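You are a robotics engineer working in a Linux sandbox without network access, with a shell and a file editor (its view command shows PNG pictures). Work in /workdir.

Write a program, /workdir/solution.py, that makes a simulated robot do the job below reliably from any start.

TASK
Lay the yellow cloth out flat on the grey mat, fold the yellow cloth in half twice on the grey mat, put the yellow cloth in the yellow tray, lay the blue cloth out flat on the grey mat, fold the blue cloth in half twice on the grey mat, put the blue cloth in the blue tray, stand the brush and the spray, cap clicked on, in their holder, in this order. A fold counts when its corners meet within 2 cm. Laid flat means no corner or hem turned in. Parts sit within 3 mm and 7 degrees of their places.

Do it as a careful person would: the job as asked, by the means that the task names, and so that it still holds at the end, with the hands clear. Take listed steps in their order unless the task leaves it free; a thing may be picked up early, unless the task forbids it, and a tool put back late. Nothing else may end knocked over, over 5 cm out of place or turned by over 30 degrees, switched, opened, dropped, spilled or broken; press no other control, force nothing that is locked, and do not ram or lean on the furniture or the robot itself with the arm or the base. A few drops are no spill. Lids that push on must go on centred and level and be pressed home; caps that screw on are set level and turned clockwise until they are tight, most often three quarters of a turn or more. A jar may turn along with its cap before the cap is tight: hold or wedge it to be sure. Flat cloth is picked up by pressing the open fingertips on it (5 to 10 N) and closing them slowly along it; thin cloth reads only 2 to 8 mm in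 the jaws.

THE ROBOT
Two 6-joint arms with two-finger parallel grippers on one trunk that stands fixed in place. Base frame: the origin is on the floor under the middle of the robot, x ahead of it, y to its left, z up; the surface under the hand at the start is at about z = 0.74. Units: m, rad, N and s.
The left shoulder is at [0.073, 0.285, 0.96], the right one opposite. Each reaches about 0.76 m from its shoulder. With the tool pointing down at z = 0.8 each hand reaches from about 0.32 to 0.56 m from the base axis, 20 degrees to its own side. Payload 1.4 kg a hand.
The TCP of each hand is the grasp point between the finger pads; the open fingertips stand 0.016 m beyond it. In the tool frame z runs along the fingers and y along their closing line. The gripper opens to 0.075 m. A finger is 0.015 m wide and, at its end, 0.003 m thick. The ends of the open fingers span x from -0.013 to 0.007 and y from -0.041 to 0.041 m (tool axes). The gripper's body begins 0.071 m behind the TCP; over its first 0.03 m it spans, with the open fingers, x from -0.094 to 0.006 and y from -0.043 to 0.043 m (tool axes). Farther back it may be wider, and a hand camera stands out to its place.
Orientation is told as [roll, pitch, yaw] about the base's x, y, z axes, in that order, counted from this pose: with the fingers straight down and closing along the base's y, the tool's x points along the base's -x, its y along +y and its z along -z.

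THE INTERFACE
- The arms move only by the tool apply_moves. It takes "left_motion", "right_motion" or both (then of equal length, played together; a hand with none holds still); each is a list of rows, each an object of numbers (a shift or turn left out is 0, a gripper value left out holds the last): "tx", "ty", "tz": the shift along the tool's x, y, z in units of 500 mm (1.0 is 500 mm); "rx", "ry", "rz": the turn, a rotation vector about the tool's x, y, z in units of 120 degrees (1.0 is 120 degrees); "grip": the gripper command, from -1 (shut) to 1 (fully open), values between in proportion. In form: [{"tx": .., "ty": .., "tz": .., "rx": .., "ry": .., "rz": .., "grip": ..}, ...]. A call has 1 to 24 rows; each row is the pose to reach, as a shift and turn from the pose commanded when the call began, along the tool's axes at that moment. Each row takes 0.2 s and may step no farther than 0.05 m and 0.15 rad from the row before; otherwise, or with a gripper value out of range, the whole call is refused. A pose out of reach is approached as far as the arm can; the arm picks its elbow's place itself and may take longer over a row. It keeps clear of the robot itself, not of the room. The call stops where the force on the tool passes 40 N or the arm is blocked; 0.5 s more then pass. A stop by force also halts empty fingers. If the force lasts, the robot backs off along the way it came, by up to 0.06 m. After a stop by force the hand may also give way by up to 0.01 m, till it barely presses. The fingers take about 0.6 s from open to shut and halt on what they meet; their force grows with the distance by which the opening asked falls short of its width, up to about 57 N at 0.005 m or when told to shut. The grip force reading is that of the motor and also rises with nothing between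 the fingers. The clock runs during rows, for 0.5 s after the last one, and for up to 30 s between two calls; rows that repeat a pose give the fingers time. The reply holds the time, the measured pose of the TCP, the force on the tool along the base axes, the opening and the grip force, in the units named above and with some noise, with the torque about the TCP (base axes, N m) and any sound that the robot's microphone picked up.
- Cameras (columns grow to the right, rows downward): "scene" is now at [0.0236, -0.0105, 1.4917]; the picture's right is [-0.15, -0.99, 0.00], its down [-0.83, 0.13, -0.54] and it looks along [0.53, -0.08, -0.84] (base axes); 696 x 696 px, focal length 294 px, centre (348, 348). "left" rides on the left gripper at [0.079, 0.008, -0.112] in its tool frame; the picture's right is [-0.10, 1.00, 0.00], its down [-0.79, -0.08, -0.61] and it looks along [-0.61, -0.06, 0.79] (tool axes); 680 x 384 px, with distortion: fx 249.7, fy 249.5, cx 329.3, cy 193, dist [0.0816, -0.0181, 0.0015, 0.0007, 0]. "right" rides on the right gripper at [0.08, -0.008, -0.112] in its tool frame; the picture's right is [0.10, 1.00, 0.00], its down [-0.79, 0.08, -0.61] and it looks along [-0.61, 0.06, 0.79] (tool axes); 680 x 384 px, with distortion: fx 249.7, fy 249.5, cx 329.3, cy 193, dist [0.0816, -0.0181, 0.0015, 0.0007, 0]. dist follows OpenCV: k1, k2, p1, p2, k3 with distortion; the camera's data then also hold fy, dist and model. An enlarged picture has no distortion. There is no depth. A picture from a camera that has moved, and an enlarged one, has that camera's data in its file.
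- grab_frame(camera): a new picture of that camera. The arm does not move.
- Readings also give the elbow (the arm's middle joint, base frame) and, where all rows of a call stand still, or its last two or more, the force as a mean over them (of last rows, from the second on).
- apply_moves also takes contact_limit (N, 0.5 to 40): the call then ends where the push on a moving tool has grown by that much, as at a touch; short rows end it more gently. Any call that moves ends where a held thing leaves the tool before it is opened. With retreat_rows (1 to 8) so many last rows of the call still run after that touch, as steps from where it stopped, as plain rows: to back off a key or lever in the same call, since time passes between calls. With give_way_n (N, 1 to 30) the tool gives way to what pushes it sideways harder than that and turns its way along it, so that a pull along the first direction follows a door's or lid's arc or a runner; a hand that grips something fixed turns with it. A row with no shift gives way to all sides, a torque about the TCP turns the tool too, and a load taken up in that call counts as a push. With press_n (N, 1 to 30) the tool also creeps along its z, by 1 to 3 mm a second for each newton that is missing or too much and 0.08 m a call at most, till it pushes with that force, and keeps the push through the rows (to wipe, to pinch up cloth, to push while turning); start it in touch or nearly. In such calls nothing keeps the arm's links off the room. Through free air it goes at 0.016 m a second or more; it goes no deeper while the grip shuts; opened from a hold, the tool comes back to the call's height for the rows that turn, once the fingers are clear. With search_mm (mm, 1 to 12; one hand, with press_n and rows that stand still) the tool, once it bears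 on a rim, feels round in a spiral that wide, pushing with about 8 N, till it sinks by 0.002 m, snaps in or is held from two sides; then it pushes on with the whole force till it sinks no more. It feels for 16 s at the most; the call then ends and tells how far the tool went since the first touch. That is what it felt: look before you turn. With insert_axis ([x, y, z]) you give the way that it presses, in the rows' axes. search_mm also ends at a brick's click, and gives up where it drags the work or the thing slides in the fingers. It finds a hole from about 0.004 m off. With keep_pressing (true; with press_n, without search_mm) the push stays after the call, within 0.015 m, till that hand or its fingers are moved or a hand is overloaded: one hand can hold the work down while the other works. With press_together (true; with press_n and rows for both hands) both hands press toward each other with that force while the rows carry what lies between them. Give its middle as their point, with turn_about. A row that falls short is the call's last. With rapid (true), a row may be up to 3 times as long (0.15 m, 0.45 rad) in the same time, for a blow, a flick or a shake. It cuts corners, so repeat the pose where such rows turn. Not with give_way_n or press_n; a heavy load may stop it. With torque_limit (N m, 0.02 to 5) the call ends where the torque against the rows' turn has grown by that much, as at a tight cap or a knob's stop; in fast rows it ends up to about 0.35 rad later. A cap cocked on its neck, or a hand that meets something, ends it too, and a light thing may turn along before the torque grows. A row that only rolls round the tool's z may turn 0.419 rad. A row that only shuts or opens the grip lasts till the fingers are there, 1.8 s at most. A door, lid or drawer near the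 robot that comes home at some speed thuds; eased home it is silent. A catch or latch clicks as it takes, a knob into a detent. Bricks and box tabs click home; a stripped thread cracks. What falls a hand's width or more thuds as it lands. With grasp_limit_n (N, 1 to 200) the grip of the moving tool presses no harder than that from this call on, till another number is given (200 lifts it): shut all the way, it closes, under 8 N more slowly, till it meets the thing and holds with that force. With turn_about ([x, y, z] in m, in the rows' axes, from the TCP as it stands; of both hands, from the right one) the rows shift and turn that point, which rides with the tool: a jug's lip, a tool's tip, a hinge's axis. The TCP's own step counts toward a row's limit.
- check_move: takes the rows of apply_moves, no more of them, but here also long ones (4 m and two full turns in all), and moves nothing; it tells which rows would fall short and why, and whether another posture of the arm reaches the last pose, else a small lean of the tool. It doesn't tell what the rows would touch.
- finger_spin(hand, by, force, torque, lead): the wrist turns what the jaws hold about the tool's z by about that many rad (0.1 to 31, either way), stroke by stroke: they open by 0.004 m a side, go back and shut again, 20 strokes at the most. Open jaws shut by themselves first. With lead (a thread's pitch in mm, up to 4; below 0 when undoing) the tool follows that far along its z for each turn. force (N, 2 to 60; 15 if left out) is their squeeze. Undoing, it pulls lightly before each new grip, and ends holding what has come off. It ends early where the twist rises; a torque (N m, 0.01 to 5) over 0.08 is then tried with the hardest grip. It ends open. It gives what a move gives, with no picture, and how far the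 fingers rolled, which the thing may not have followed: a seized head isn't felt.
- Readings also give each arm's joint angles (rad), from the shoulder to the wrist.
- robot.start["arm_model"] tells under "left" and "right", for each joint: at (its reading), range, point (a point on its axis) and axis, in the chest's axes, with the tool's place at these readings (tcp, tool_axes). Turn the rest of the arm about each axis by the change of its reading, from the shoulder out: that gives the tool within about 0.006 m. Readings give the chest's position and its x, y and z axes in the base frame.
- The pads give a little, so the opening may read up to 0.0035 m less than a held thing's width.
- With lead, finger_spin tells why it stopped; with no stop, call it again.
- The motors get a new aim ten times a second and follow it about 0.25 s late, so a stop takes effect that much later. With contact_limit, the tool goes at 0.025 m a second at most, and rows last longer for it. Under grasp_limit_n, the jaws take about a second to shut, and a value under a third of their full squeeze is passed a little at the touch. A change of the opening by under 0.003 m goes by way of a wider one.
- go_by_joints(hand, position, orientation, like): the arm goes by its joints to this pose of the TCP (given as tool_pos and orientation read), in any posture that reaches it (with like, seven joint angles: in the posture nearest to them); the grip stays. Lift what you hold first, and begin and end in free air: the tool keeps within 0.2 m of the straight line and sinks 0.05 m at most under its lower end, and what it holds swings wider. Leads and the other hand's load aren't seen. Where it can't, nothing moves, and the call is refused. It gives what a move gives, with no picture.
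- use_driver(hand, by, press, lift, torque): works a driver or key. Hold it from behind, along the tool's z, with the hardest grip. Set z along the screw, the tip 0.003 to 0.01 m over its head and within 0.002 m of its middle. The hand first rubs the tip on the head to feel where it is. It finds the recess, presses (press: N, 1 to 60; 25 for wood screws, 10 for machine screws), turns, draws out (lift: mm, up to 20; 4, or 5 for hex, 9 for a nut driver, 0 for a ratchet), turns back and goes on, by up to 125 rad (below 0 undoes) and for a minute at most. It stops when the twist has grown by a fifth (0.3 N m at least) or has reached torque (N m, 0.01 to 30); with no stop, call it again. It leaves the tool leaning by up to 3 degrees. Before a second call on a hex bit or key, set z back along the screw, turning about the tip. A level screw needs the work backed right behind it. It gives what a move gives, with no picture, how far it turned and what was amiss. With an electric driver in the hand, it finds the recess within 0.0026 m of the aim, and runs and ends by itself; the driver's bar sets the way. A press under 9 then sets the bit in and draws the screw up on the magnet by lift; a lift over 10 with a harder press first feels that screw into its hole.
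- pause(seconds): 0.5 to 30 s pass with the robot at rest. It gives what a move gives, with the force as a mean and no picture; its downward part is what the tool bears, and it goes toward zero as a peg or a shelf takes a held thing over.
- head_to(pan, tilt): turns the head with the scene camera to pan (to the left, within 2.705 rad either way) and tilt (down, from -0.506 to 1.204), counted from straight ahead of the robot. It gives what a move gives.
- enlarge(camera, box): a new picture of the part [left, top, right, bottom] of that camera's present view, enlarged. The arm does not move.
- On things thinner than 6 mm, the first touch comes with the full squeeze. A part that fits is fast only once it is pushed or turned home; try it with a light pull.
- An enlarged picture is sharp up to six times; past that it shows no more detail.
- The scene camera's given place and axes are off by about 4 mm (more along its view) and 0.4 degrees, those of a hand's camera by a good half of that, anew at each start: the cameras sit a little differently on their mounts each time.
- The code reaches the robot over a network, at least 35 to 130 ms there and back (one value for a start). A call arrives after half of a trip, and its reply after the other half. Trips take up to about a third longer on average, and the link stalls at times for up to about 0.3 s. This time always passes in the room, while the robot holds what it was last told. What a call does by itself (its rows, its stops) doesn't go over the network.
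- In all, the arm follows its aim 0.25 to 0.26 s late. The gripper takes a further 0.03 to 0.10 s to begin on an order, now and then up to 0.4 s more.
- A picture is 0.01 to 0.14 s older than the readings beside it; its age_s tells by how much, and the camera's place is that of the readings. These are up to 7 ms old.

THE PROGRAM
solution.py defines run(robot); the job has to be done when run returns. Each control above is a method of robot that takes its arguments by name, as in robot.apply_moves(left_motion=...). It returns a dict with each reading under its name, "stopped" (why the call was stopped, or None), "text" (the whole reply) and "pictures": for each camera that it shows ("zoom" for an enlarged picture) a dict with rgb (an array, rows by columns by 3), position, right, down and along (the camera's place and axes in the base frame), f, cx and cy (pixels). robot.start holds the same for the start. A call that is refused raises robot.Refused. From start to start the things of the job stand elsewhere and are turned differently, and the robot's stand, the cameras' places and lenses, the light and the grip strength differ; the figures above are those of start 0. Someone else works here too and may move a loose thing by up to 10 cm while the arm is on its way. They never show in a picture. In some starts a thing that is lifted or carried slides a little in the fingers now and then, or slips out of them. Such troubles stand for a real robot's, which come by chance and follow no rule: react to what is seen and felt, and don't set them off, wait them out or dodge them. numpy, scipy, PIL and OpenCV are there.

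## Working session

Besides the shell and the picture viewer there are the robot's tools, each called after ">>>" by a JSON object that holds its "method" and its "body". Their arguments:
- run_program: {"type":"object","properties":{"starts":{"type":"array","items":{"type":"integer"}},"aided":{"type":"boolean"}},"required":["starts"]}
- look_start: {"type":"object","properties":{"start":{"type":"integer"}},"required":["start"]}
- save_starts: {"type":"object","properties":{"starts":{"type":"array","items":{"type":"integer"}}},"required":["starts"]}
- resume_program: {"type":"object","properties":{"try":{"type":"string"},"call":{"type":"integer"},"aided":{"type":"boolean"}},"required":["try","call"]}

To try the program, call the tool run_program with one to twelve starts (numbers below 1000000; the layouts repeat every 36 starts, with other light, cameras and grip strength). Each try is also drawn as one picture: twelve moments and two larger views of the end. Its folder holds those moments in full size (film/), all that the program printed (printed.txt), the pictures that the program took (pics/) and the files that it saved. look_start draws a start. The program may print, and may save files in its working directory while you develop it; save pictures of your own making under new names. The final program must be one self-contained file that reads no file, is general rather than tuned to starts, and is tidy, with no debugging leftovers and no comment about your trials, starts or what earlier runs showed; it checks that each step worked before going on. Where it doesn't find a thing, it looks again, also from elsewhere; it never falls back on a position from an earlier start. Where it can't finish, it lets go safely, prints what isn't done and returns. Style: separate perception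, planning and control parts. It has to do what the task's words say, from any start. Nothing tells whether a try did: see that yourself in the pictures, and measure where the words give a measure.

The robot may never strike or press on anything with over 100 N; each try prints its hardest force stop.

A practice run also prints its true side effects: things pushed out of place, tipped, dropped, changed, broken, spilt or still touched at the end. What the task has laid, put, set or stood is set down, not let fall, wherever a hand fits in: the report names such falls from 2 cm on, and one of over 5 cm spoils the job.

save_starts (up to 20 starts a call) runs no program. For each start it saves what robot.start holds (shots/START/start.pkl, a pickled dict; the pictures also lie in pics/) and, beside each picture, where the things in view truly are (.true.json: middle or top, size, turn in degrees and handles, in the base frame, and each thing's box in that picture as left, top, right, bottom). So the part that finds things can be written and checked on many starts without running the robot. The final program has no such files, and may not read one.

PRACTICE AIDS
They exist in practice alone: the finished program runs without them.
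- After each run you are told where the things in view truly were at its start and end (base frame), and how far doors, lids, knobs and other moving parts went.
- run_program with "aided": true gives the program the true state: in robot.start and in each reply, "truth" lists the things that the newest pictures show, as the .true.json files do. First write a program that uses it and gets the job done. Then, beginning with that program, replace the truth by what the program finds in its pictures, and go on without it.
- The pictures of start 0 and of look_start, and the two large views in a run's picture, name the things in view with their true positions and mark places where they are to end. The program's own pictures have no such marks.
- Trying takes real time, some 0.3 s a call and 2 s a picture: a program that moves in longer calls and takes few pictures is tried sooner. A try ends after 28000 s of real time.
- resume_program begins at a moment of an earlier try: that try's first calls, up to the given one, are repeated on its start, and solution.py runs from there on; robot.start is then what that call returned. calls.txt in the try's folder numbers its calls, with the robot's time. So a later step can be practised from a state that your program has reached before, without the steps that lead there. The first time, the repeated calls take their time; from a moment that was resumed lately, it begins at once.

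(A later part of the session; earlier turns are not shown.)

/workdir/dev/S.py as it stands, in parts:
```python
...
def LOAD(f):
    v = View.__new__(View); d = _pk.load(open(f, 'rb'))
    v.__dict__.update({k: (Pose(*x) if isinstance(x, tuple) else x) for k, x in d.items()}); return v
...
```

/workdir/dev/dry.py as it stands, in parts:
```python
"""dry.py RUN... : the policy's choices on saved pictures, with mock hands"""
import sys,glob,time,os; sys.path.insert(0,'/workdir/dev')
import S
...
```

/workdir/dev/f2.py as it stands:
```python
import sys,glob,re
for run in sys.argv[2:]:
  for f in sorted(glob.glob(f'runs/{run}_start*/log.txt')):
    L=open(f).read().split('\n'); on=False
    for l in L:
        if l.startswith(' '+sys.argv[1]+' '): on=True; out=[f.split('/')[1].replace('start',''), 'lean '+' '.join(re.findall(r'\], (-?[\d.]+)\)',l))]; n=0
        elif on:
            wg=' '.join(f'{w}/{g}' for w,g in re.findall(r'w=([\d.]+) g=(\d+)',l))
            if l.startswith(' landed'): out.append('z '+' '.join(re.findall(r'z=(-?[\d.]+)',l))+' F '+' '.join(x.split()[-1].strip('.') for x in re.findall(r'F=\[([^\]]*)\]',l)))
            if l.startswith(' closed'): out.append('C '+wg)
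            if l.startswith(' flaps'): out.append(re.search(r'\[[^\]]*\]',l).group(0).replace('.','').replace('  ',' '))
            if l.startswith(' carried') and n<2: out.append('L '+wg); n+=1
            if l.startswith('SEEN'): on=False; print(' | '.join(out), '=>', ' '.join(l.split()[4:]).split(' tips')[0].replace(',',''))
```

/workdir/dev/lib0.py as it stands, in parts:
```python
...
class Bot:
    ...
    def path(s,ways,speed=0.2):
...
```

```bash
cd /workdir; cat src/40_plan.py src/50_control.py src/60_setup.py
```

```text
# ----------------------------------------------------------------------------
# Planning: the room, and hand poses in it
# ----------------------------------------------------------------------------

JOINT_MARGIN, ARM_GAP, ROOM_GAP = 0.12, 0.02, 0.012
AIR_GAP = 0.032  # between hands that carry the cloth
MOST_LEAN, MOST_ROLL = 0.7, 0.62
PINCH_OPENING, NARROW_OPENING = 0.05, 0.042


class Room:
    """Both arms and what they must keep clear of."""

    PLATE = np.array([0.203, 0.447, 0.008])  # the plate under the arms: front edge, half width, half thickness
    PLATE_HEIGHT, ARM_FOOT = 0.88, 0.07
    LEFT_LIMIT = 0.475  # of the work space, from the mat's middle

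    def __init__(self, arms, mat):
        self.arms, self.mat = arms, mat
        self.things, self.trays = {}, {}

    def gap(self, hand, pose, opening=PINCH_OPENING, ignore=()):
        """The least room between this arm and anything but the other arm."""
        arm = self.arms[hand]
        balls = arm.balls(pose, opening)
        x, y, z, radius = balls.T
        beyond = np.maximum(np.c_[x, abs(y), abs(z - self.PLATE_HEIGHT)] - self.PLATE, 0)
        foot = np.hypot(np.hypot(x - arm.base[0], y - arm.base[1]), np.maximum(z - 1.0, 0)) - self.ARM_FOOT
        gaps = [(np.linalg.norm(beyond, axis=1) - radius).min(), (foot - radius).min(),
                (self.mat.middle[1] + self.LEFT_LIMIT - y - radius).min(),
                (z - radius - TABLE)[len(FINGER_BALLS):].min()]
        low = balls[z - radius < TABLE + 0.12]
        return min(gaps + [clearance(low, thing) for name, thing in self.things.items() if name not in ignore and len(low)])

    def allows(self, hand, *poses, least=ROOM_GAP, **options):
        return all(self.arms[hand].margin(pose) > JOINT_MARGIN and self.gap(hand, pose, **options) > least
                   for pose in poses)

    def arm_balls(self, hand, pose, opening=PINCH_OPENING):
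        """The arm where it truly is, and where the robot takes it to be."""
        arm = self.arms[hand]
        both = np.array([arm.balls(pose, opening), arm.balls(arm.reading_for(pose), opening)])
        both[:, len(FINGER_BALLS) + len(HAND_BALLS):, 3] += 0.007
        return both

    def apart(self, poses, least=ARM_GAP):
        return len(poses) < 2 or min(map(clearance, *(self.arm_balls(hand, poses[hand]) for hand in HANDS))) > least

    def swing_is_free(self, starts, ends):
        """Whether the arms can turn their joints evenly from these poses to those."""
        joints = {hand: np.linspace(self.arms[hand].joints(starts[hand]), self.arms[hand].joints(ends[hand]), 14)
                  for hand in ends}
        for k in range(12, 0, -1):
            poses = {hand: self.arms[hand].chain(joints[hand][k])[0] for hand in ends}
            if not self.apart(poses, 0.01) or any(self.gap(hand, pose) < 0.006 for hand, pose in poses.items()):
                return False
        return True

    def way_in(self, poses):
        """Poses to pass between the parking places and these, or None."""
        parked = {hand: parking_pose(hand) for hand in poses}
        if self.swing_is_free(parked, poses):
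            return []
        for rise, aside, ahead in itertools.product((0.07, 0.14, 0.2), (0.0, 0.05), (0.0, 0.05)):
            via = {hand: self.raised(hand, pose, [ahead, SIDE[hand] * aside, rise]) for hand, pose in poses.items()}
            if all(via.values()) and self.swing_is_free(via, poses) and self.swing_is_free(parked, via):
                return [via]
        return None

    def raised(self, hand, pose, shift, **options):
        """The fingertips shifted so, with the hand tilted outward as far as the arm needs; or None."""
        outward = unit(pose.p[:2] - self.arms[hand].base[:2])
        poses = (tip_pose(pose.tip + shift, tilted(tilt * outward) @ pose.R) for tilt in np.arange(0, 0.9, 0.05))
        return next((pose for pose in poses if self.allows(hand, pose, **options)), None)


def rim_balls(tray):
    return np.array([[*at(place, TRAY_RIM - 0.002), -0.003] for place in resampled(tray.place(SQUARE * TRAY_HALF), 0.012)])


def column_balls(place, radius, height):
    return np.array([[*at(place, z), radius] for z in np.arange(height - radius / 2, 0, -radius)])


def parking_pose(hand):
    return Pose(np.array([0.33, 0.29 if hand == "left" else -0.34, 1.14]), tool_axes(0.0, 0.75))


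def tilted(tilt):
    """The turn that makes downward fingers point toward tilt, by the angle that is its length."""
    return rot(np.r_[-left_of(tilt), 0.0])


@dataclass
class Pinch:
    """Where and how a hand sets its open fingertips on the table."""
    place: np.ndarray
    yaw: float
    lean: float
    opening: float = PINCH_OPENING
    anchor: float = 0.0  # 1 or -1: the finger on that side of the tool's y stays put as the jaws close
    roll: float = 0.0  # lifts the finger on the tool's +y side

    def pose(self, height=0.0, width=None):
        """The hand's pose, so high above the table, when the jaws have closed to this width."""
        width = self.opening if width is None else width
        place = self.place + (self.opening - width) / 2 * self.drift
        axes = rot(np.r_[self.roll * along(self.yaw), 0.0]) @ tool_axes(self.yaw, self.lean)
        return tip_pose(at(place, height + 0.005 * abs(np.sin(self.lean)) + width / 2 * abs(np.sin(self.roll))), axes)

    @property
    def drift(self):
        """The way that the hand goes as the jaws close."""
        return self.anchor * left_of(along(self.yaw))


@dataclass
class Hold:
    """Where a hand holds cloth in the air; tilt is the level direction of its fingers, times the angle."""
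    point: np.ndarray
    yaw: float
    tilt: np.ndarray

    def pose(self):
        return tip_pose(self.point, tilted(self.tilt) @ tool_axes(self.yaw))


def azimuth(room, hand, place):
    return heading(place[:2] - room.arms[hand].base[:2])


def own_turn(room, hand, place, yaw):
    """The same direction, counted within half a turn of the arm's own."""
    return azimuth(room, hand, place) + wrap(yaw - azimuth(room, hand, place))


def reachable_hold(room, hand, point, yaw, tilt=(0.0, 0.0)):
    """The hold nearest to the wished one that the arm can take, or None."""
    bearing = azimuth(room, hand, point)
    yaw = float(np.clip(yaw, bearing - 1.8, bearing + 1.8))
    for more in sorted(np.arange(-0.6, 1.3, 0.1), key=abs):
        hold = Hold(point, yaw, np.asarray(tilt) + more * along(bearing))
        if room.allows(hand, hold.pose()):
            return hold
    return None


def pair_of_holds(room, points, yaws, tilts):
    """Holds for both hands near the wished tilts, but leaning apart as far as it takes; or None."""
    line = unit(points["left"][:2] - points["right"][:2])
    spreads = [spread * line for spread in np.arange(0.0, 0.9, 0.15)] + [np.array([0.0, spread]) for spread in (0.2, 0.4, 0.6)]
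    for spread, outward in sorted(itertools.product(spreads, (0.0, 0.3, 0.6)), key=lambda pair: norm(np.r_[pair])):
        holds = {}
        for hand in HANDS:
            tilt = tilts[hand] - SIDE[hand] * spread + outward * along(azimuth(room, hand, points[hand]))
            tilt = (tilt @ line) * line + np.clip(tilt @ left_of(line), -MOST_ROLL, MOST_ROLL) * left_of(line)
            holds[hand] = reachable_hold(room, hand, points[hand], yaws[hand], tilt)
        if all(holds.values()) and room.apart({hand: hold.pose() for hand, hold in holds.items()}, AIR_GAP):
            return holds
        if not all(holds.values()) and not spread.any():
            break
    return None


def leaning_pinches(room, hand, places, yaw, **options):
    """For each lean at which the hand can set its fingertips down at all these places, those pinches; best first."""
    leans = sorted(np.arange(-0.4, MOST_LEAN + 0.01, 0.1), key=lambda lean: abs(lean - 0.12))
    rows = ([Pinch(place, own_turn(room, hand, places[0], yaw), lean, **options) for place in places] for lean in leans)
    return [row for row in rows if room.allows(hand, *(pinch.pose() for pinch in row), row[-1].pose(0.04))]


def pinch_place(cloth, target, yaw, opening=PINCH_OPENING, inset=0.002):
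    """The place nearest to the target at which both fingertips stand on the cloth, or None."""
    places = Grid(target, 0.05, 0.002).points()[..., :2].reshape(-1, 2)
    feet = turned(SQUARE * [0.005, opening / 2 + 0.002], yaw)
    places = places[cloth.grid.look_up(cloth.depth, places[:, None] + feet).min(1) >= inset]
    return places[np.linalg.norm(places - target, axis=1).argmin()] if len(places) else None


def pinch_options(room, hand, cloth, target, yaws, yaw_cost, opening=PINCH_OPENING):
    """The pinches near a point of the cloth that the hand can take, each with its cost, the cheapest first."""
    options = []
    for yaw in yaws:
        place = pinch_place(cloth, target, yaw, opening)
        for pinch, in [] if place is None else leaning_pinches(room, hand, [place], yaw, opening=opening):
            options.append((yaw_cost(pinch.yaw) + 2 * (pinch.lean - 0.1) ** 2 + 20 * norm(place - target), pinch))
    return sorted(options, key=lambda option: option[0])


def pair_of_pinches(room, options, most=40):
    """The cheapest pair among both hands' options that the arms can get to, and its cost; or None."""
    balls = {hand: [room.arm_balls(hand, pinch.pose(), pinch.opening) for _, pinch in options[hand][:most]] for hand in HANDS}
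    pairs = sorted(itertools.product(*(range(len(balls[hand])) for hand in HANDS)),
                   key=lambda pair: options["left"][pair[0]][0] + options["right"][pair[1]][0])
    apart = ((left, right) for left, right in pairs
             if all(clearance(*both) > ARM_GAP for both in zip(balls["left"][left], balls["right"][right])))
    for left, right in itertools.islice(apart, 6):
        chosen = {"left": options["left"][left], "right": options["right"][right]}
        if room.way_in({hand: pinch.pose(0.04) for hand, (_, pinch) in chosen.items()}) is not None:
            return sum(cost for cost, _ in chosen.values()), {hand: pinch for hand, (_, pinch) in chosen.items()}
    return None



# ----------------------------------------------------------------------------
# Control: moves, cameras and touches
# ----------------------------------------------------------------------------

ROW_TIME, MAX_ROWS = 0.2, 24


def grip_value(opening):
    return float(np.clip(2 * opening / FULL_OPENING - 1, -1, 1))


class Motion:
    """Moves the hands between true poses, keeping track of what is commanded."""

    def __init__(self, robot):
        self.robot = robot
        self.reply = robot.start
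        self.arms = {hand: Arm(hand) for hand in HANDS}
        self.command = {hand: self.reading(hand) for hand in HANDS}
        self.adrift = dict.fromkeys(HANDS, False)
        self.opening = {hand: FULL_OPENING if self.width(hand) > 0.07 else self.width(hand) for hand in HANDS}

    def call(self, name, **arguments):
        reply = getattr(self.robot, name)(**arguments)
        if "left_tool_pos" in reply:
            self.reply = reply
        return reply

    def reading(self, hand):
        turn = Rotation.from_euler("xyz", self.reply[hand + "_orientation"]).as_matrix()
        return Pose(np.array(self.reply[hand + "_tool_pos"], float), turn @ POINTING_DOWN)

    def pose(self, hand):
        return self.arms[hand].true_pose(self.reading(hand))

    def width(self, hand):
        return self.reply[hand + "_gripper_width"]

    def force(self, hand):
        return np.array(self.reply[hand + "_force"], float)

    def _rows(self, hand, steps):
        start, rows = self.command[hand], []
        for pose, opening in steps:
            shift = start.R.T @ (pose.p - start.p) / 0.5
            turn = rot_vector(start.R.T @ pose.R) / np.radians(120)
            values = map(float, (*shift, *turn, grip_value(opening)))
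            rows.append(dict(zip(("tx", "ty", "tz", "rx", "ry", "rz", "grip"), values)))
        return rows

    def _short_rows(self, rows, scale):
        """The rows cut up so that none steps too far, each with the number of the row that it came from."""
        last, result = self.command, []
        for number, row in enumerate(rows):
            poses = {hand: self.arms[hand].within_reach(pose) for hand, (pose, _) in row.items()}
            count = 1 + int(max(max(norm(pose.p - last[hand].p) / 0.049, norm(rot_vector(last[hand].R.T @ pose.R)) / 0.147)
                                for hand, pose in poses.items()) / scale)
            result += [(number, {hand: (last[hand].towards(pose, (k + 1) / count), row[hand][1]) for hand, pose in poses.items()})
                       for k in range(count)]
            last = poses
        return result

    def play(self, steps, persist=False, **options):
        """Run rows of (commanded pose, opening) per hand. Returns why they ended early, or None.

        With persist they go on after a row that falls short or in which the jaws come up empty.
        """
        rows = [{hand: way[min(k, len(way) - 1)] for hand, way in steps.items()} for k in range(max(map(len, steps.values())))]
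        while rows:
            short = self._short_rows(rows, 3 if options.get("rapid") else 1)
            numbers, part = zip(*short[:MAX_ROWS])
            reply = self.call("apply_moves", **{hand + "_motion": self._rows(hand, [row[hand] for row in part])
                                                for hand in steps}, **options)
            cut = reply["stopped"] or " ".join(f"{key} {reply[key]}" for key in reply if "out of reach" in key)
            row = re.search(r"row (\d+)", cut)
            done = int(np.clip(int(row.group(1)), 1, len(part))) if row else len(part)
            for hand in steps:
                self.command[hand], self.opening[hand] = part[done - 1][hand]
            for hand in HANDS:
                if reply["stopped"] or f"{hand} hand" in cut:
                    self.command[hand] = self.reading(hand)
                    self.adrift[hand] |= not reply["stopped"]
            if cut and not (persist and ("out of reach" in cut or "left the tool" in cut)):
                return cut
            rows = rows[numbers[done - 1] + 1:] if cut else [row for _, row in short[MAX_ROWS:]]
        return None

    def resume_command(self, hand):
        """In free air, command the pose anew if a row has fallen short or the hand is far from it."""
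        if self.adrift[hand] or norm(self.lead(hand).p) > 0.025:
            command = self.command[hand]
            angles = Rotation.from_matrix(command.R @ POINTING_DOWN).as_euler("xyz")
            try:
                self.call("go_by_joints", hand=hand, position=command.p.tolist(), orientation=angles.tolist(),
                          like=list(self.reply[hand + "_joint angles"]))
                self.adrift[hand] = False
            except self.robot.Refused:
                pass

    def steps(self, ways, speed, openings=None, leads=None):
        """Rows through the true poses in ways, all hands passing theirs together."""
        rows = {hand: [] for hand in ways}
        last, passed = dict(self.command), {hand: self.reading(hand) for hand in ways}
        for poses in zip(*ways.values()):
            aims = {hand: self.arms[hand].reading_for(pose) for hand, pose in zip(ways, poses)}
            goal = {hand: aim.led(leads[hand]) if leads else self.arms[hand].overcoming(passed[hand], aim)
                    for hand, aim in aims.items()}
            passed = aims
            count = max(max(norm(goal[hand].p - last[hand].p) / (speed * ROW_TIME),
                            norm(rot_vector(last[hand].R.T @ goal[hand].R)) / 0.14) for hand in ways)
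            count = max(1, int(np.ceil(count)))
            for hand in ways:
                opening = (openings or {}).get(hand, self.opening[hand])
                rows[hand] += [(last[hand].towards(goal[hand], (k + 1) / count), opening) for k in range(count)]
            last.update(goal)
        return rows

    def move(self, ways, speed=0.22, openings=None, leads=None, **options):
        return self.play(self.steps(ways, speed, openings, leads), **options)

    def travel(self, ways, openings=None, **options):
        """Go through these true poses in free air, turning the joints evenly."""
        rows = {hand: [] for hand in ways}
        last = {hand: self.arms[hand].joints(self.command[hand]) for hand in ways}
        for poses in zip(*ways.values()):
            goal = {hand: self.arms[hand].joints(self.arms[hand].reading_for(pose)) for hand, pose in zip(ways, poses)}
            for count in itertools.count(1):
                part = {hand: [self.arms[hand].chain(q)[0] for q in np.linspace(last[hand], goal[hand], count + 1)]
                        for hand in ways}
                if all(norm(b.p - a.p) < 0.06 and norm(rot_vector(a.R.T @ b.R)) < 0.24
                       for way in part.values() for a, b in zip(way, way[1:])):
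                    break
            for hand in ways:
                rows[hand] += [(pose, (openings or {}).get(hand, self.opening[hand])) for pose in part[hand][1:]]
            last = goal
        for hand, way in rows.items():
            (end, opening), before = way.pop(), way[-1][0] if way else self.command[hand]
            way += [(before.towards(end, share), opening) for share in (0.55, 0.85, 1.0, 1.0)]
        return self.play(rows, rapid=True, **options)

    def lead(self, hand):
        """How far the command is ahead of the reading."""
        command, reading = self.command[hand], self.reading(hand)
        return Pose(command.p - reading.p, command.R @ reading.R.T)

    def press(self, poses, force):
        """From just above, press down at these true poses. Returns the leads that keep the push."""
        lags = {hand: self.lead(hand) for hand in poses}
        leads = {hand: lags[hand].led(self.arms[hand].give(pose, -force * UP)) for hand, pose in poses.items()}
        rows = self.steps({hand: [pose] for hand, pose in poses.items()}, 0.1, leads=lags)
        for hand, pose in poses.items():
            touch, opening = rows[hand][-1]
            push = self.arms[hand].reading_for(pose).led(leads[hand])
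            rows[hand] += [(touch, opening), (push, opening)]
        self.play(rows)
        return leads

    def settle(self, goals, reach=0.0015, turn=0.006, tries=4):
        """Push the commands on until the hands, which trail them, stand at these true poses."""
        goals = {hand: self.arms[hand].reading_for(pose) for hand, pose in goals.items()}
        for _ in range(tries):
            steps = {}
            for hand, goal in goals.items():
                arm, now = self.arms[hand], self.reading(hand)
                if norm(goal.tip - now.tip) > reach or norm(rot_vector(goal.R @ now.R.T)) > turn:
                    q, aimed = arm.joints(now), arm.joints(self.command[hand])
                    error = np.clip(arm.joints(goal) - q, -0.03, 0.03)
                    lead = np.sign(error) * np.clip(np.sign(error) * (aimed - q), 0.6 * arm.LAG, 3 * arm.LAG)
                    aim = arm.chain(np.where(abs(error) > min(0.0012, reach), q + error + lead, aimed))[0]
                    steps[hand] = [(aim, self.opening[hand])]
            if not steps:
                return None
            cut = self.play(steps)
            if cut:
                return cut
        return None

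    def grip(self, openings, rows=1, **options):
        """Take the jaws to these openings evenly, with the hands standing still."""
        return self.play({hand: [(self.command[hand], self.opening[hand] + (goal - self.opening[hand]) * (k + 1) / rows)
                                 for k in range(rows)] for hand, goal in openings.items()}, **options)


class Cameras:
    """Takes pictures and gives them their cameras' true poses."""

    def __init__(self, motion):
        self.motion = motion
        self.correction = Pose(np.zeros(3), np.eye(3))
        self.wide, self.head = {}, None

    def _take(self, camera, name, **arguments):
        reply = self.motion.call(name, camera=camera, **arguments)
        view = View(next(iter(reply["pictures"].values())))
        if camera == "scene":
            view.pose = Pose(view.told.p + self.correction.p, self.correction.R @ view.told.R)
        else:
            view.pose = self.motion.arms[camera].true_camera(self.motion.reading(camera), view.told)
        return view

    def whole(self, camera):
        self.wide[camera] = self._take(camera, "grab_frame")
        return self.wide[camera]

    def enlarged(self, camera, box):
        return self._take(camera, "enlarge", box=[int(round(v)) for v in box])

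    def scene(self, places, border=0.0, height=0.0):
        """An enlarged scene picture that holds these places on the table."""
        wide = self.wide["scene"]
        corners = [at(place + border * corner, z) for place in np.atleast_2d(places)
                   for corner in SQUARE for z in (0.0, height)]
        pixels = wide.project(corners)
        size = len(wide.rgb)
        half = float(np.clip(np.ptp(pixels, axis=0).max() / 2, size / 12, size / 2))
        middle = np.clip((pixels.min(0) + pixels.max(0)) / 2, half, size - half)
        return self.enlarged("scene", [*(middle - half), *(middle + half)])

    def glance(self, find):
        """Turn the head this way and that until find(view) gives something, and turn it back."""
        pan, tilt = self.head
        for more_pan, more_tilt in ((0.0, 0.0), (0.4, -0.1), (-0.4, -0.1)):
            self.motion.call("head_to", pan=pan + more_pan, tilt=tilt + more_tilt)
            found = find(self.enlarged("scene", [140, 140, 556, 556]))
            if found:
                break
        self.motion.call("head_to", pan=pan, tilt=tilt)
        return found

    def close_up(self, hand, points):
        """An enlarged picture from a hand that holds these points."""
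        wide = self.whole(hand)
        pixels, size = wide.project(points), np.array(wide.rgb.shape[1::-1])
        half = size / 2 * np.clip((np.ptp(pixels, axis=0) / size).max(), 0.25, 0.7)
        middle = np.clip((pixels.min(0) + pixels.max(0)) / 2, half, size - half)
        return self.enlarged(hand, [*(middle - half), *(middle + half)])


def by_hand(way):
    """A list of poses per hand, from a list of steps that each give every hand's pose."""
    return {hand: [step[hand] for step in way] for hand in way[0]}


class Hands:
    """Takes the hands between their parking places and the work."""

    def __init__(self, motion, cameras, room):
        self.motion, self.cameras, self.room = motion, cameras, room

    def approach(self, poses, openings=None):
        """Whether the hands got from their parking places to these poses."""
        via = self.room.way_in(poses)
        if via is None: DBG(' APPROACH no way')  #DEV
        if via is None or self.motion.travel(by_hand(via + [poses]), openings, persist=True):
            return False
        for hand in poses:
            self.motion.resume_command(hand)
        if any(norm(self.motion.pose(hand).tip - pose.tip) > 0.02 for hand, pose in poses.items()): DBG(' APPROACH off', [((self.motion.pose(hand).tip - pose.tip) * 1e3).round() for hand, pose in poses.items()])  #DEV
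        return all(norm(self.motion.pose(hand).tip - pose.tip) < 0.035 for hand, pose in poses.items())

    def park(self, hands, rise=0.0):
        motion, poses = self.motion, {hand: self.motion.pose(hand) for hand in hands}
        if rise:
            poses = {hand: self.room.raised(hand, pose, rise * UP) or pose.moved(rise * UP) for hand, pose in poses.items()}
            motion.move(by_hand([poses]), speed=0.15, persist=True)
        parked, via = {hand: parking_pose(hand) for hand in hands}, self.room.way_in(poses)
        if via is None and len(hands) > 1:
            for hand in sorted(hands, key=lambda hand: poses[hand].p[0]):
                self.park([hand])
            return
        motion.travel(by_hand((via or []) + [parked]), persist=True)
        for hand in hands:
            motion.resume_command(hand)

def sighting_poses(arm, mat):
    """Hand poses of varied posture from which the camera sees most of the mat."""
    wishes = [(-0.16, 0.08, 0.20, 0.1, 0.15), (-0.08, 0.07, 0.15, 1.3, 0.15), (-0.05, 0.10, 0.13, 0.7, 0.45),
              (-0.14, -0.04, 0.16, 0.0, 0.35), (-0.02, 0.00, 0.13, 1.0, 0.10), (-0.12, 0.02, 0.21, 0.6, 0.20),
              (-0.10, 0.13, 0.14, 0.9, 0.05)]
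    poses = []
    for x, y, height, yaw, lean in wishes:
        point = at(mat.place([x, y * arm.side]), height)
        point[0] = max(point[0], 0.26)
        options = (Pose(point, tool_axes(-arm.side * yaw, lean + more)) for more in np.arange(0, 0.5, 0.05))
        poses += list(itertools.islice((pose for pose in options if arm.margin(pose) > 0.15), 1))
    return poses


def set_up(motion, cameras):
    """Clear the view, find the mat and calibrate the scene camera and both arms against it."""
    motion.move({hand: [parking_pose(hand)] for hand in HANDS}, openings=dict.fromkeys(HANDS, FULL_OPENING))
    for pan, tilt in ((-0.1, 1.0), (0.1, 0.9), (-0.3, 0.9)):
        motion.call("head_to", pan=pan, tilt=tilt)
        mat = find_mat(cameras.whole("scene"))
        view = mat and cameras.scene(mat.middle, MAT_HALF + 0.04)
        fit = mat and fit_camera_to_mat(view, mat, (25, 12, 5, 3))
        if fit:
            break
    else:
        raise Failed("the mat was not found")
    cameras.head = pan, tilt
    shift = (view.told.p - fit[0].p) * [1, 1, 0]
    mat.middle = mat.middle + shift[:2]
    cameras.correction = Pose(fit[0].p + shift - view.told.p, fit[0].R @ view.told.R.T)
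    cameras.wide["scene"].pose = fit[0].moved(shift)
    for hand in HANDS:
        arm, sightings = motion.arms[hand], []
        fingertips = fingertip_gaps(cameras.enlarged(hand, [250, 120, 420, 216]), motion.reading(hand),
                                    motion.width(hand))
        for pose in sighting_poses(arm, mat):
            motion.travel({hand: [pose]})
            view = cameras.whole(hand)
            fit = fit_camera_to_mat(view, mat, (32, 15, 6, 3), gripper_shadow(view))
            if fit:
                sightings.append(Sighting(motion.reading(hand), view.told, *fit))
                arm.errors = fit_arm_errors(arm, sightings, fingertips)
        DBG(hand, len(sightings), 'sightings, last err', fit and np.degrees(rot_vector(fit[0].R @ view.pose.R.T)).round(2), fit and ((fit[0].p - view.pose.p) * 1e3).round(1), bool(fingertips))
        if len(sightings) < 3:
            raise Failed(f"the {hand} camera does not see the mat")
        motion.travel({hand: [parking_pose(hand)]})
    return mat
```

```bash
cd /workdir; cat dev/dbg.py dev/e23.py dev/e21.py; cat dev/mo.py; python3 dev/f2.py fold2 048 | head -60
```

```text
import pickle as _pk, time as _time, os as _os
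np.set_printoptions(precision=4, suppress=True, linewidth=200)
_T0 = _time.time()
def DBG(*a):
    with open('log.txt', 'a') as f: print(*a, file=f)
_N = [0]
def SAVE(name, obj):
    _N[0] += 1
    if isinstance(obj, np.ndarray):
        cv2.imwrite(f'd{_N[0]:03d}_{name}.jpg', obj[..., ::-1] if obj.ndim == 3 else obj, [1, 92])
    else:
        d = {k: ((v.p, v.R) if isinstance(v, Pose) else v) for k, v in obj.__dict__.items()}
        _pk.dump(d, open(f'd{_N[0]:03d}_{name}.pk', 'wb'))
def LOAD(f):
    v = View.__new__(View); d = _pk.load(open(f, 'rb'))
    v.__dict__.update({k: (Pose(*x) if isinstance(x, tuple) else x) for k, x in d.items()}); return v
_call = Motion.call
_CALLS = [0]
def _logged(self, name, **k):
    t0 = self.reply['time_s']; r = _call(self, name, **k); _CALLS[0] += 1
    n = len(k.get('left_motion', k.get('right_motion', [])))
    with open('texts.txt', 'a') as f: print(f'#{_CALLS[0]} {name} rows={n} dt={r.get("time_s", t0) - t0:.1f}', ' | '.join(l for l in r['text'].split('\n') if not any(w in l for w in ('elbow', 'chest', 'torque:', 'head pan', 'orientation'))) if name == 'apply_moves' else '', file=f)
    cut = r.get('stopped') or next((key + ' ' + str(r[key]) for key in r if 'out of reach' in key), None)
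    extra = [l for l in r['text'].split('\n') if ('sound' in l or 'leant' in l or 'heard' in l)]
    if cut or extra: DBG('   !', _CALLS[0], name, cut, extra)
    if 'truth' in r: self.truth = {**getattr(self, 'truth', {}), **{t['name']: t for t in r['truth']}}
    return r
Motion.call = _logged
def NOW(m): return f"[#{_CALLS[0]} t={m.reply['time_s']} real={_time.time()-_T0:.0f}]"
def DRAW(cloth, marks=(), scale=2):
    im = cv2.resize(cloth.top, None, fx=scale, fy=scale, interpolation=cv2.INTER_CUBIC)
    P = lambda p: tuple(int(v) for v in np.round((cloth.grid.pixel(p) + 0.5) * scale - 0.5))
    for c in cloth.corners:
        col = (255, 0, 0) if c.quality > 0.3 else (255, 255, 255)
        cv2.circle(im, P(c.place), 4, col, 1)
        cv2.putText(im, f'{c.quality:.2f}', P(c.place + 0.012 * c.inward), 0, 0.5, col, 1)
    for p in marks: cv2.drawMarker(im, P(p), (255, 0, 255), 1, 12, 2)
    cv2.putText(im, f'A={cloth.area*1e4:.0f}', (2, im.shape[0] - 5), 0, 0.6, (0, 255, 0), 1)
    n = max(im.shape[:2] + (330 * scale,)); out = np.zeros((n, n, 3), np.uint8); out[:im.shape[0], :im.shape[1]] = im
    return out
def STATE(m, hs=('right',)):
    def tipz(h): p = m.pose(h); return round(((p.tip[2] - TABLE) - 0.005 * abs(p.R[2, 0])) * 1e3, 1)
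    return ' | '.join(f"{h[0]} {m.pose(h).tip[:2].round(3)} z={tipz(h)} tilt={np.degrees(m.pose(h).R[2,1]):.1f} w={m.width(h)*1e3:.1f} g={m.reply[h+'_gripper_force']:.0f} F={m.force(h).round(0)}" for h in hs) + f" t={m.reply['time_s']} #{_CALLS[0]}"
_NAMES = {'brush': 'dust brush', 'spray': 'screen spray', 'cap': 'spray cap'}
def TRUTH(hand, b):
    T = getattr(hand.motion, 'truth', {}); t = T.get(_NAMES[b.kind.name])
    if not t or 'grey mat' not in T: return (b.foot - [0, 0, TABLE]).round(4).tolist()
    c = np.array(t['centre']) + np.r_[hand.room.mat.middle - T['grey mat']['top'][:2], 0]
    return f"err{((b.foot + b.axis * t['size'][2] / 2 - c) * 1e3).round(1).tolist()} tilt{t.get('tilt')}"
def SIGHT(hand, view, body, seen, tag='sight'):
    im = view.rgb.copy()
    for b, col in ((body, (0, 255, 0)), (seen, (255, 0, 255))):
        for p in view.project(silhouette(b.kind, b.foot, b.axis, view.pose.p)) if b else (): cv2.circle(im, tuple(np.round(np.clip(p, -9, 999)).astype(int).tolist()), 2, col, -1)
    SAVE(f'{tag}_{body.kind.name}', im); SAVE(f'{tag}_{body.kind.name}', view)
    DBG(' ', tag, body.kind.name, 'expected', TRUTH(hand, body), 'seen', seen and (((seen.foot - body.foot) * 1e3).round(1).tolist(), TRUTH(hand, seen), round(float(likeness(view, item_mask(view, body.kind.colour), body.kind, seen.foot, seen.axis)), 2)))

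PHOTOS = {'keep': (), 'air': False}
def SNAP(hands, hs, label):
    if label not in PHOTOS['keep']: return
    ims = []
    for h in hs:
        im = cv2.resize(hands.cameras.enlarged(h, [235, 75, 435, 188]).rgb, (400, 226), interpolation=cv2.INTER_AREA); im = np.clip(im.astype(np.float32) ** 0.8 * 3.3, 0, 255).astype(np.uint8)
        cv2.putText(im, f'{h[0]} {label} w={hands.motion.width(h)*1e3:.1f}', (3, 216), 0, 0.55, (255, 0, 255), 2); ims.append(im)
    SAVE('snap_' + label, np.vstack(ims))
def AIR(hands):
    if PHOTOS['air']: SAVE('air', hands.cameras.scene([hands.motion.pose(h).tip[:2] for h in HANDS], 0.05, 0.10).rgb)
def SEEN(job, name):
    cl, q = job.cloth, job.quad
    if cl is None: DBG('SEEN', name, None); return
    SAVE(name, cl.view); SAVE(name, DRAW(cl, q.corners))
    tips = [round(max((c.square for c in cl.corners if norm(c.place - k) < 0.016), default=0.0), 1) for k in q.corners]
    DBG('SEEN', job.colour, name, f'd{_N[0]:03d} A={cl.area*1e4:.0f} len', (q.lengths * 1e3).round().astype(int).tolist(), 'cgap', (q.corner_gaps * 1e3).round().astype(int).tolist(), 'hgap', int(q.hem_gaps.max() * 1e3), 'tips', tips, 'over', round(overhang(job.room.mat, cl.outline) * 1e3), NOW(job.hands.motion))
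def RESUMED(robot):
    """Motion, cameras and room at a resumed moment, with the start's calibration cached."""
    no = int(_os.getcwd().split('start')[-1].split('_')[0]); m = Motion(robot); c = Cameras(m); f = f'/workdir/cal/{no}.pk'
    if m.reply['time_s'] > 1:
        for h in HANDS: m.adrift[h] = True; m.resume_command(h)
    if _os.path.exists(f) and m.reply['time_s'] > 1:
        d = _pk.load(open(f, 'rb')); c.head = d['head']; c.correction = Pose(*d['corr']); mat = Square(*d['mat'])
        for h in HANDS: m.arms[h].errors = d[h]
        m.move({h: [parking_pose(h)] for h in HANDS})
        m.call('head_to', pan=c.head[0], tilt=c.head[1]); c.whole('scene')
    else:
        mat = set_up(m, c); d = dict(head=c.head, corr=(c.correction.p, c.correction.R), mat=(mat.middle, mat.yaw), **{h: m.arms[h].errors for h in HANDS})
        _pk.dump(d, open('cal.pk', 'wb'))
    DBG(_os.getcwd(), mat, NOW(m))
    return m, c, Room(m.arms, mat)
def FILM(hands, label, hs=HANDS, box=(170, 0, 510, 192)):
    ims = []
    for h in hs:
        im = cv2.resize(hands.cameras.enlarged(h, box).rgb, (510, 288), interpolation=cv2.INTER_AREA); im = np.clip(im.astype(np.float32) ** 0.8 * 3.3, 0, 255).astype(np.uint8)[::-1, ::-1].copy()
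        cv2.putText(im, f'{h[0]} {label} z={(hands.motion.pose(h).tip[2]-TABLE)*1e3:.0f} w={hands.motion.width(h)*1e3:.1f}', (3, 280), 0, 0.6, (255, 0, 255), 2); ims.append(im)
    SAVE('film_' + label, np.vstack(ims))
def ZOOM(H, h, label, box=(215, 60, 455, 196), size=(420, 238)):
    im = cv2.resize(H.cameras.enlarged(h, box).rgb, size, interpolation=cv2.INTER_AREA); im = np.clip(im.astype(np.float32) ** 0.8 * 3.3, 0, 255).astype(np.uint8)[::-1, ::-1].copy()
    cv2.putText(im, f'{h[0]} {label} z={(H.motion.pose(h).tip[2]-TABLE)*1e3:.0f} w={H.motion.width(h)*1e3:.1f}', (3, size[1] - 8), 0, 0.55, (255, 0, 255), 2); return im
def SHEET(name, ims, cols=4):
    ims = ims + [ims[0] * 0] * (-len(ims) % cols); SAVE(name, np.vstack([np.hstack(ims[k:k + cols]) for k in range(0, len(ims), cols)]))
LIMIT = 420
LANES = {0: ('yellow', 'A'), 2: ('yellow', 'A'), 5: ('yellow', 'C'), 6: ('yellow', 'C'), 9: ('yellow', 'C'), 12: ('yellow', 'A'),
         1: ('blue', 'A'), 4: ('blue', 'A'), 7: ('blue', 'C'), 8: ('blue', 'C'), 24: ('blue', 'C'), 14: ('blue', 'A')}
def CORNER(job):
    """low close look at the open corner"""
    H = job.hands; q = job.quad; k = int(np.argmin(q.corners @ (job.spine + job.crease))); p = q.corners[k]; h = 'right' if job.side > 0 else 'left'
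    for yaw in (heading(q.inward(k)), heading(q.inward(k)) - 0.4 * job.side):
        hold = reachable_hold(job.room, h, at(p + 0.01 * q.inward(k), 0.045), yaw, 0.45 * along(yaw))
        if hold and H.approach({h: hold.pose()}, {h: 0.07}):
            SAVE('corner', ZOOM(H, h, 'corner', (190, 20, 490, 190), (600, 340))); break
    H.park([h])
def DEV_HOOK(job):
    t = job.hands.motion.reply['time_s']
    if job.state == LOOSE and t > LIMIT - 110 and job.cloth.area > 0.058 and job.last[:4] != 'fold': job.state = FLAT; DBG('FORCED flat')
    if job.state == LOOSE and job.last == 'fold1' and t > LIMIT - 150 and job.cloth.area < 0.036 and job.quad.hem_gaps.max() < 0.012: job.state = HALVED; DBG('FORCED halved')
    if job.state == LOOSE and job.last == 'fold2' and job.crease is not None and job.cloth.area < 0.02 and job.quad.hem_gaps.max() < 0.014: job.state = QUARTERED; DBG('FORCED quartered')
    if job.state == QUARTERED and job.last == 'fold2': CORNER(job)
    if t > LIMIT - 40 * (job.state == LOOSE): raise Failed('time')
    PHOTOS['keep'] = {LOOSE: (), FLAT: ('down',), HALVED: ('lifted', 'down'), QUARTERED: ('closed', 'down')}[job.state]; PHOTOS['air'] = job.state == HALVED
def run(robot):
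    global TRAILS, ANGLES
    try:
        no = int(_os.getcwd().split('start')[-1].split('_')[0]); col, fv = LANES[no]
        if fv == 'C': TRAILS = [0.6, 0.0]; ANGLES = [110, 100, 120, 60, 70, 80]
        m, c, room = RESUMED(robot); DBG(LANES[no])
        jobs = {cc: ClothJob(m, c, room, cc, s) for cc, s in (('yellow', 1), ('blue', -1))}
        for j in jobs.values(): j.find_tray()
        ItemJob(m, c, room).look()
        jobs[col].do(); DBG('DONE', NOW(m))
        if m.reply['time_s'] < LIMIT - 100: jobs['blue' if col == 'yellow' else 'yellow'].do(); DBG('DONE', NOW(m))
    except Failed as e: DBG('FAILED', e)
    except Exception:
        import traceback; DBG(traceback.format_exc())
PHOTOS['keep'] = ('closed', 'lifted', 'low', 'dragged', 'down', 'free'); PHOTOS['air'] = True
_stroke = ClothHands.stroke
def stroke(self, pinches, leads, floor, shares):
    _stroke(self, pinches, leads, floor, shares)
    if shares[-1] == 0:
        m = self.motion; DBG(' s0', STATE(m, pinches))
        m.grip(dict.fromkeys(pinches, 0.0)); DBG(' s1 again', STATE(m, pinches))
        m.grip(dict.fromkeys(pinches, 0.0), grasp_limit_n=50); DBG(' s2 limit', STATE(m, pinches))
        m.grip(dict.fromkeys(pinches, 0.0), grasp_limit_n=200); DBG(' s3 200', STATE(m, pinches))
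ClothHands.stroke = stroke
def DEV_HOOK(job):
    global _STEP
    _STEP += 1
    if _STEP > 3: raise Failed('end')
    if job.state != _STEP and _STEP: DBG('FORCED', _STEP); job.state = _STEP
_STEP = 0
def run(robot):
    try:
        m, c, room = RESUMED(robot)
        jobs = {cc: ClothJob(m, c, room, cc, s) for cc, s in (('yellow', 1), ('blue', -1))}
        for j in jobs.values(): j.find_tray()
        jobs['yellow'].do(); DBG('DONE', NOW(m))
    except Failed as e: DBG('FAILED', e)
    except Exception:
        import traceback; DBG(traceback.format_exc())
"""mo.py cols width files... -> /tmp/a.png (rows as high as their highest picture)"""
import sys
from PIL import Image,ImageDraw
cols,w=int(sys.argv[1]),int(sys.argv[2]); ims=[]
for f in sys.argv[3:]:
    i=Image.open(f).convert('RGB'); i=i.resize((w,int(i.size[1]*w/i.size[0])),Image.LANCZOS); p=f.split('/'); ImageDraw.Draw(i).text((2,1),p[-2].replace('start','')+' '+p[-1][1:-4],fill=(255,80,255)); ims.append(i)
rows=[ims[k:k+cols] for k in range(0,len(ims),cols)]; H=[max(i.size[1] for i in r) for r in rows]
W=Image.new('RGB',(w*min(cols,len(ims)),sum(H)))
for r,row in enumerate(rows):
    for c,i in enumerate(row): W.paste(i,(c*w,sum(H[:r])))
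W.save('/tmp/a.png')
048_12 | lean 0.5 0.6 | z -1.0 -6.0 F 24 27 | C 2.0/53 1.9/59 | [103 119] | [93 99] | L 2.0/53 1.9/59 | L 2.0/54 1.9/59 => A=192 len [155 179 125 127] cgap [8 43 5 1] hgap 31
048_14 | lean 0.5 0.6 | z -1.2 -1.1 F 24 23 | C 4.6/13 4.8/11 | [103 103] | [ 99 105] | L 2.4/53 2.0/53 | L 2.4/53 2.0/53 => A=175 len [133 125 143 132] cgap [2 3 4 4] hgap 5
048_14 | lean 0.5 0.6 | z -3.0 -2.0 F 26 24 | C 5.3/14 3.0/9 | [123 113] | [101 99] | L 3.7/7 2.5/7 | L 3.7/8 2.8/8 => A=176 len [147 126 134 130] cgap [16 2 2 6] hgap 13
048_4 | lean 0.5 0.6 | z -4.5 -4.3 F 26 22 | C 3.0/9 6.4/17 | [105 101] | [121 101] | L 2.9/7 2.1/54 | L 2.9/7 2.1/54 => A=182 len [138 138 126 141] cgap [10 3 3 2] hgap 7
048_4 | lean 0.5 0.6 | z -5.2 -6.6 F 27 26 | C 3.5/14 4.4/18 | [119 101] | [ 93 101] | L 2.9/12 2.2/6 | L 3.0/13 2.3/6 => A=186 len [164 128 135 130] cgap [28 3 2 5] hgap 22
048_5 | lean 0.5 0.6 | z -1.1 -4.1 F 20 28 | C 3.1/7 5.9/8 | [107 103] | [111 105] | L 3.1/7 2.4/53 | L 3.4/7 2.4/53 => A=180 len [137 153 126 132] cgap [6 17 4 4] hgap 15
048_7 | lean 0.5 0.6 | z 1.1 -5.5 F 23 27 | C 1.9/59 1.7/59 | [67 97] | [ 99 101] | L 1.9/59 1.7/59 | L 1.9/59 1.7/59 => A=216 len [204 120 106 229] cgap [56 2 3 1] hgap 22
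048_8 | lean 0.5 0.6 | z -5.7 -6.4 F 26 26 | C 4.9/9 2.2/52 | [107 101] | [ 93 103] | L 1.8/52 2.2/52 | L 1.8/52 2.2/52 => A=173 len [135 121 138 134] cgap [7 4 0 11] hgap 16
048_8 | lean 0.5 0.6 | z -4.5 -8.7 F 24 26 | C 7.9/29 3.0/13 | [ 97 105] | [93 99] | L 3.4/6 2.6/12 | L 4.2/10 3.1/12 => A=174 len [133 126 137 134] cgap [4 3 5 2] hgap 2
048_9 | lean 0.5 0.6 | z -6.5 -3.5 F 29 26 | C 1.5/54 4.9/7 | [109 89] | [ 99 105] | L 1.5/54 1.8/54 | L 1.5/54 1.8/54 => A=182 len [176 115 140 136] cgap [39 7 13 9] hgap 26
```

```bash
cd /workdir; ls runs/048_start12 runs/048_start14 | head -120 | tr '\n' ' '; echo; python3 dev/mo.py 4 380 $(ls runs/048_start*/d*_air.jpg)
```

```text
runs/048_start12: cal.pk calls.txt d001_items.pk d002_heap.pk d003_heap.jpg d004_drag.pk d005_drag.jpg d006_corner_wipe.pk d007_corner_wipe.jpg d008_shift.pk d009_shift.jpg d010_snap_down.jpg d011_fold1.pk d012_fold1.jpg d013_flaps.pk d014_flaps.pk d015_snap_lifted.jpg d016_air.jpg d017_snap_down.jpg d018_fold2.pk d019_fold2.jpg d020_span.pk d021_span.jpg d022_drag.pk d023_drag.jpg d024_span.pk d025_span.jpg d026_hang.pk d027_hang.jpg d028_unhook.pk d029_unhook.jpg d030_span.pk d031_span.jpg d032_drag.pk d033_drag.jpg d034_hang.pk d035_hang.jpg film film.png log.txt pics printed.txt solution.py texts.txt  runs/048_start14: cal.pk calls.txt d001_items.pk d002_heap.pk d003_heap.jpg d004_drag.pk d005_drag.jpg d006_hang.pk d007_hang.jpg d008_snap_down.jpg d009_fold1.pk d010_fold1.jpg d011_flaps.pk d012_flaps.pk d013_snap_lifted.jpg d014_air.jpg d015_snap_down.jpg d016_fold2.pk d017_fold2.jpg d018_corner.jpg d019_empty.pk d020_snap_closed.jpg d021_snap_down.jpg d022_tray.pk d023_heap.pk d024_heap.jpg d025_drag.pk d026_drag.jpg d027_stretch.pk d028_stretch.jpg d029_stretch.pk d030_stretch.jpg d031_hang.pk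 d032_hang.jpg d033_snap_down.jpg d034_fold1.pk d035_fold1.jpg d036_flaps.pk d037_flaps.pk d038_snap_lifted.jpg d039_air.jpg d040_snap_down.jpg d041_fold2.pk d042_fold2.jpg d043_corner.jpg d044_empty.pk d045_snap_closed.jpg d046_snap_down.jpg d047_tray.pk film film.png log.txt pics printed.txt solution.py texts.txt 
```

View /tmp/a.png

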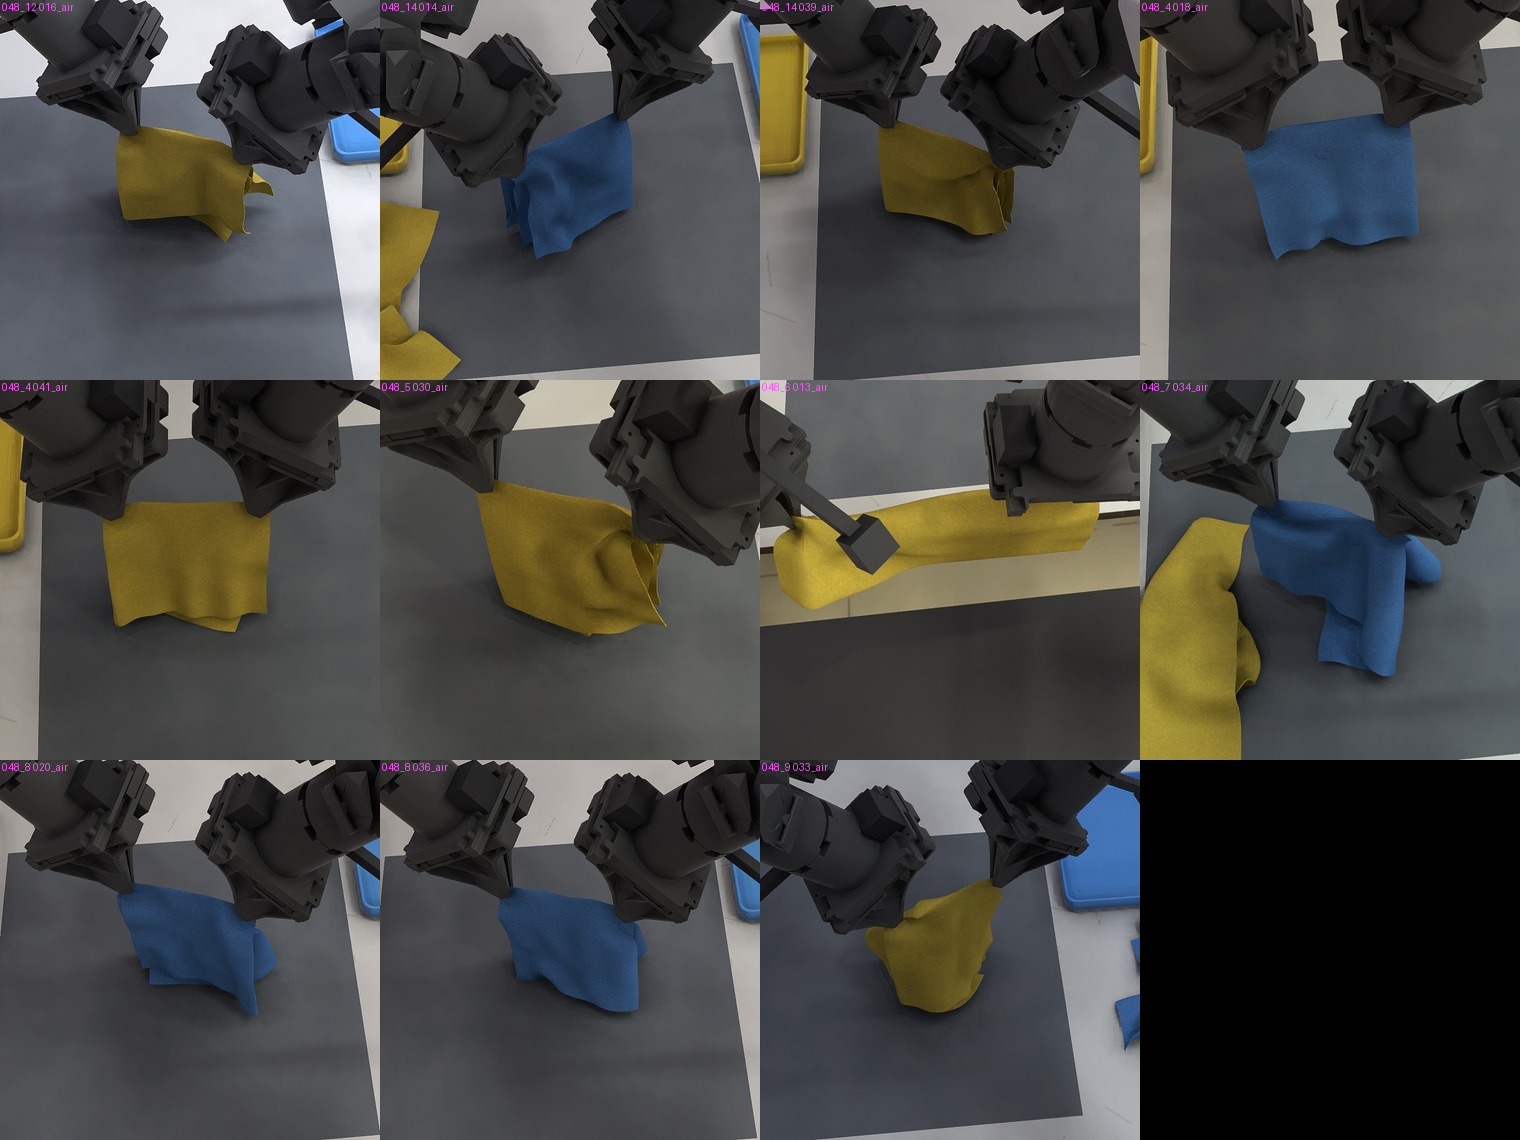

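```bash
cd /workdir; cat > /tmp/f2v.py <<'E'
import sys,glob,pickle,cv2,numpy as np
sys.path.insert(0,'/workdir/dev')
from S import *
ims=[]
for f in sys.argv[2:]:
    v=LOAD(f); im=v.rgb; im=cv2.resize(im,(380,380),interpolation=cv2.INTER_AREA); im=np.clip(im.astype(np.float32)**0.8*3.3,0,255).astype(np.uint8)
    cv2.putText(im,f.split('runs/')[-1].replace('start','')[:-3],(2,14),0,0.5,(255,0,255),1); ims.append(im)
c=int(sys.argv[1]); ims+=[ims[0]*0]*(-len(ims)%c)
cv2.imwrite('/tmp/a.png',np.vstack([np.hstack(ims[k:k+c]) for k in range(0,len(ims),c)])[...,::-1])
E
cp /tmp/f2v.py dev/raw.py; python3 dev/raw.py 4 $(ls runs/048_start*/d*_fold2.pk)
```

```text
(no output)
```

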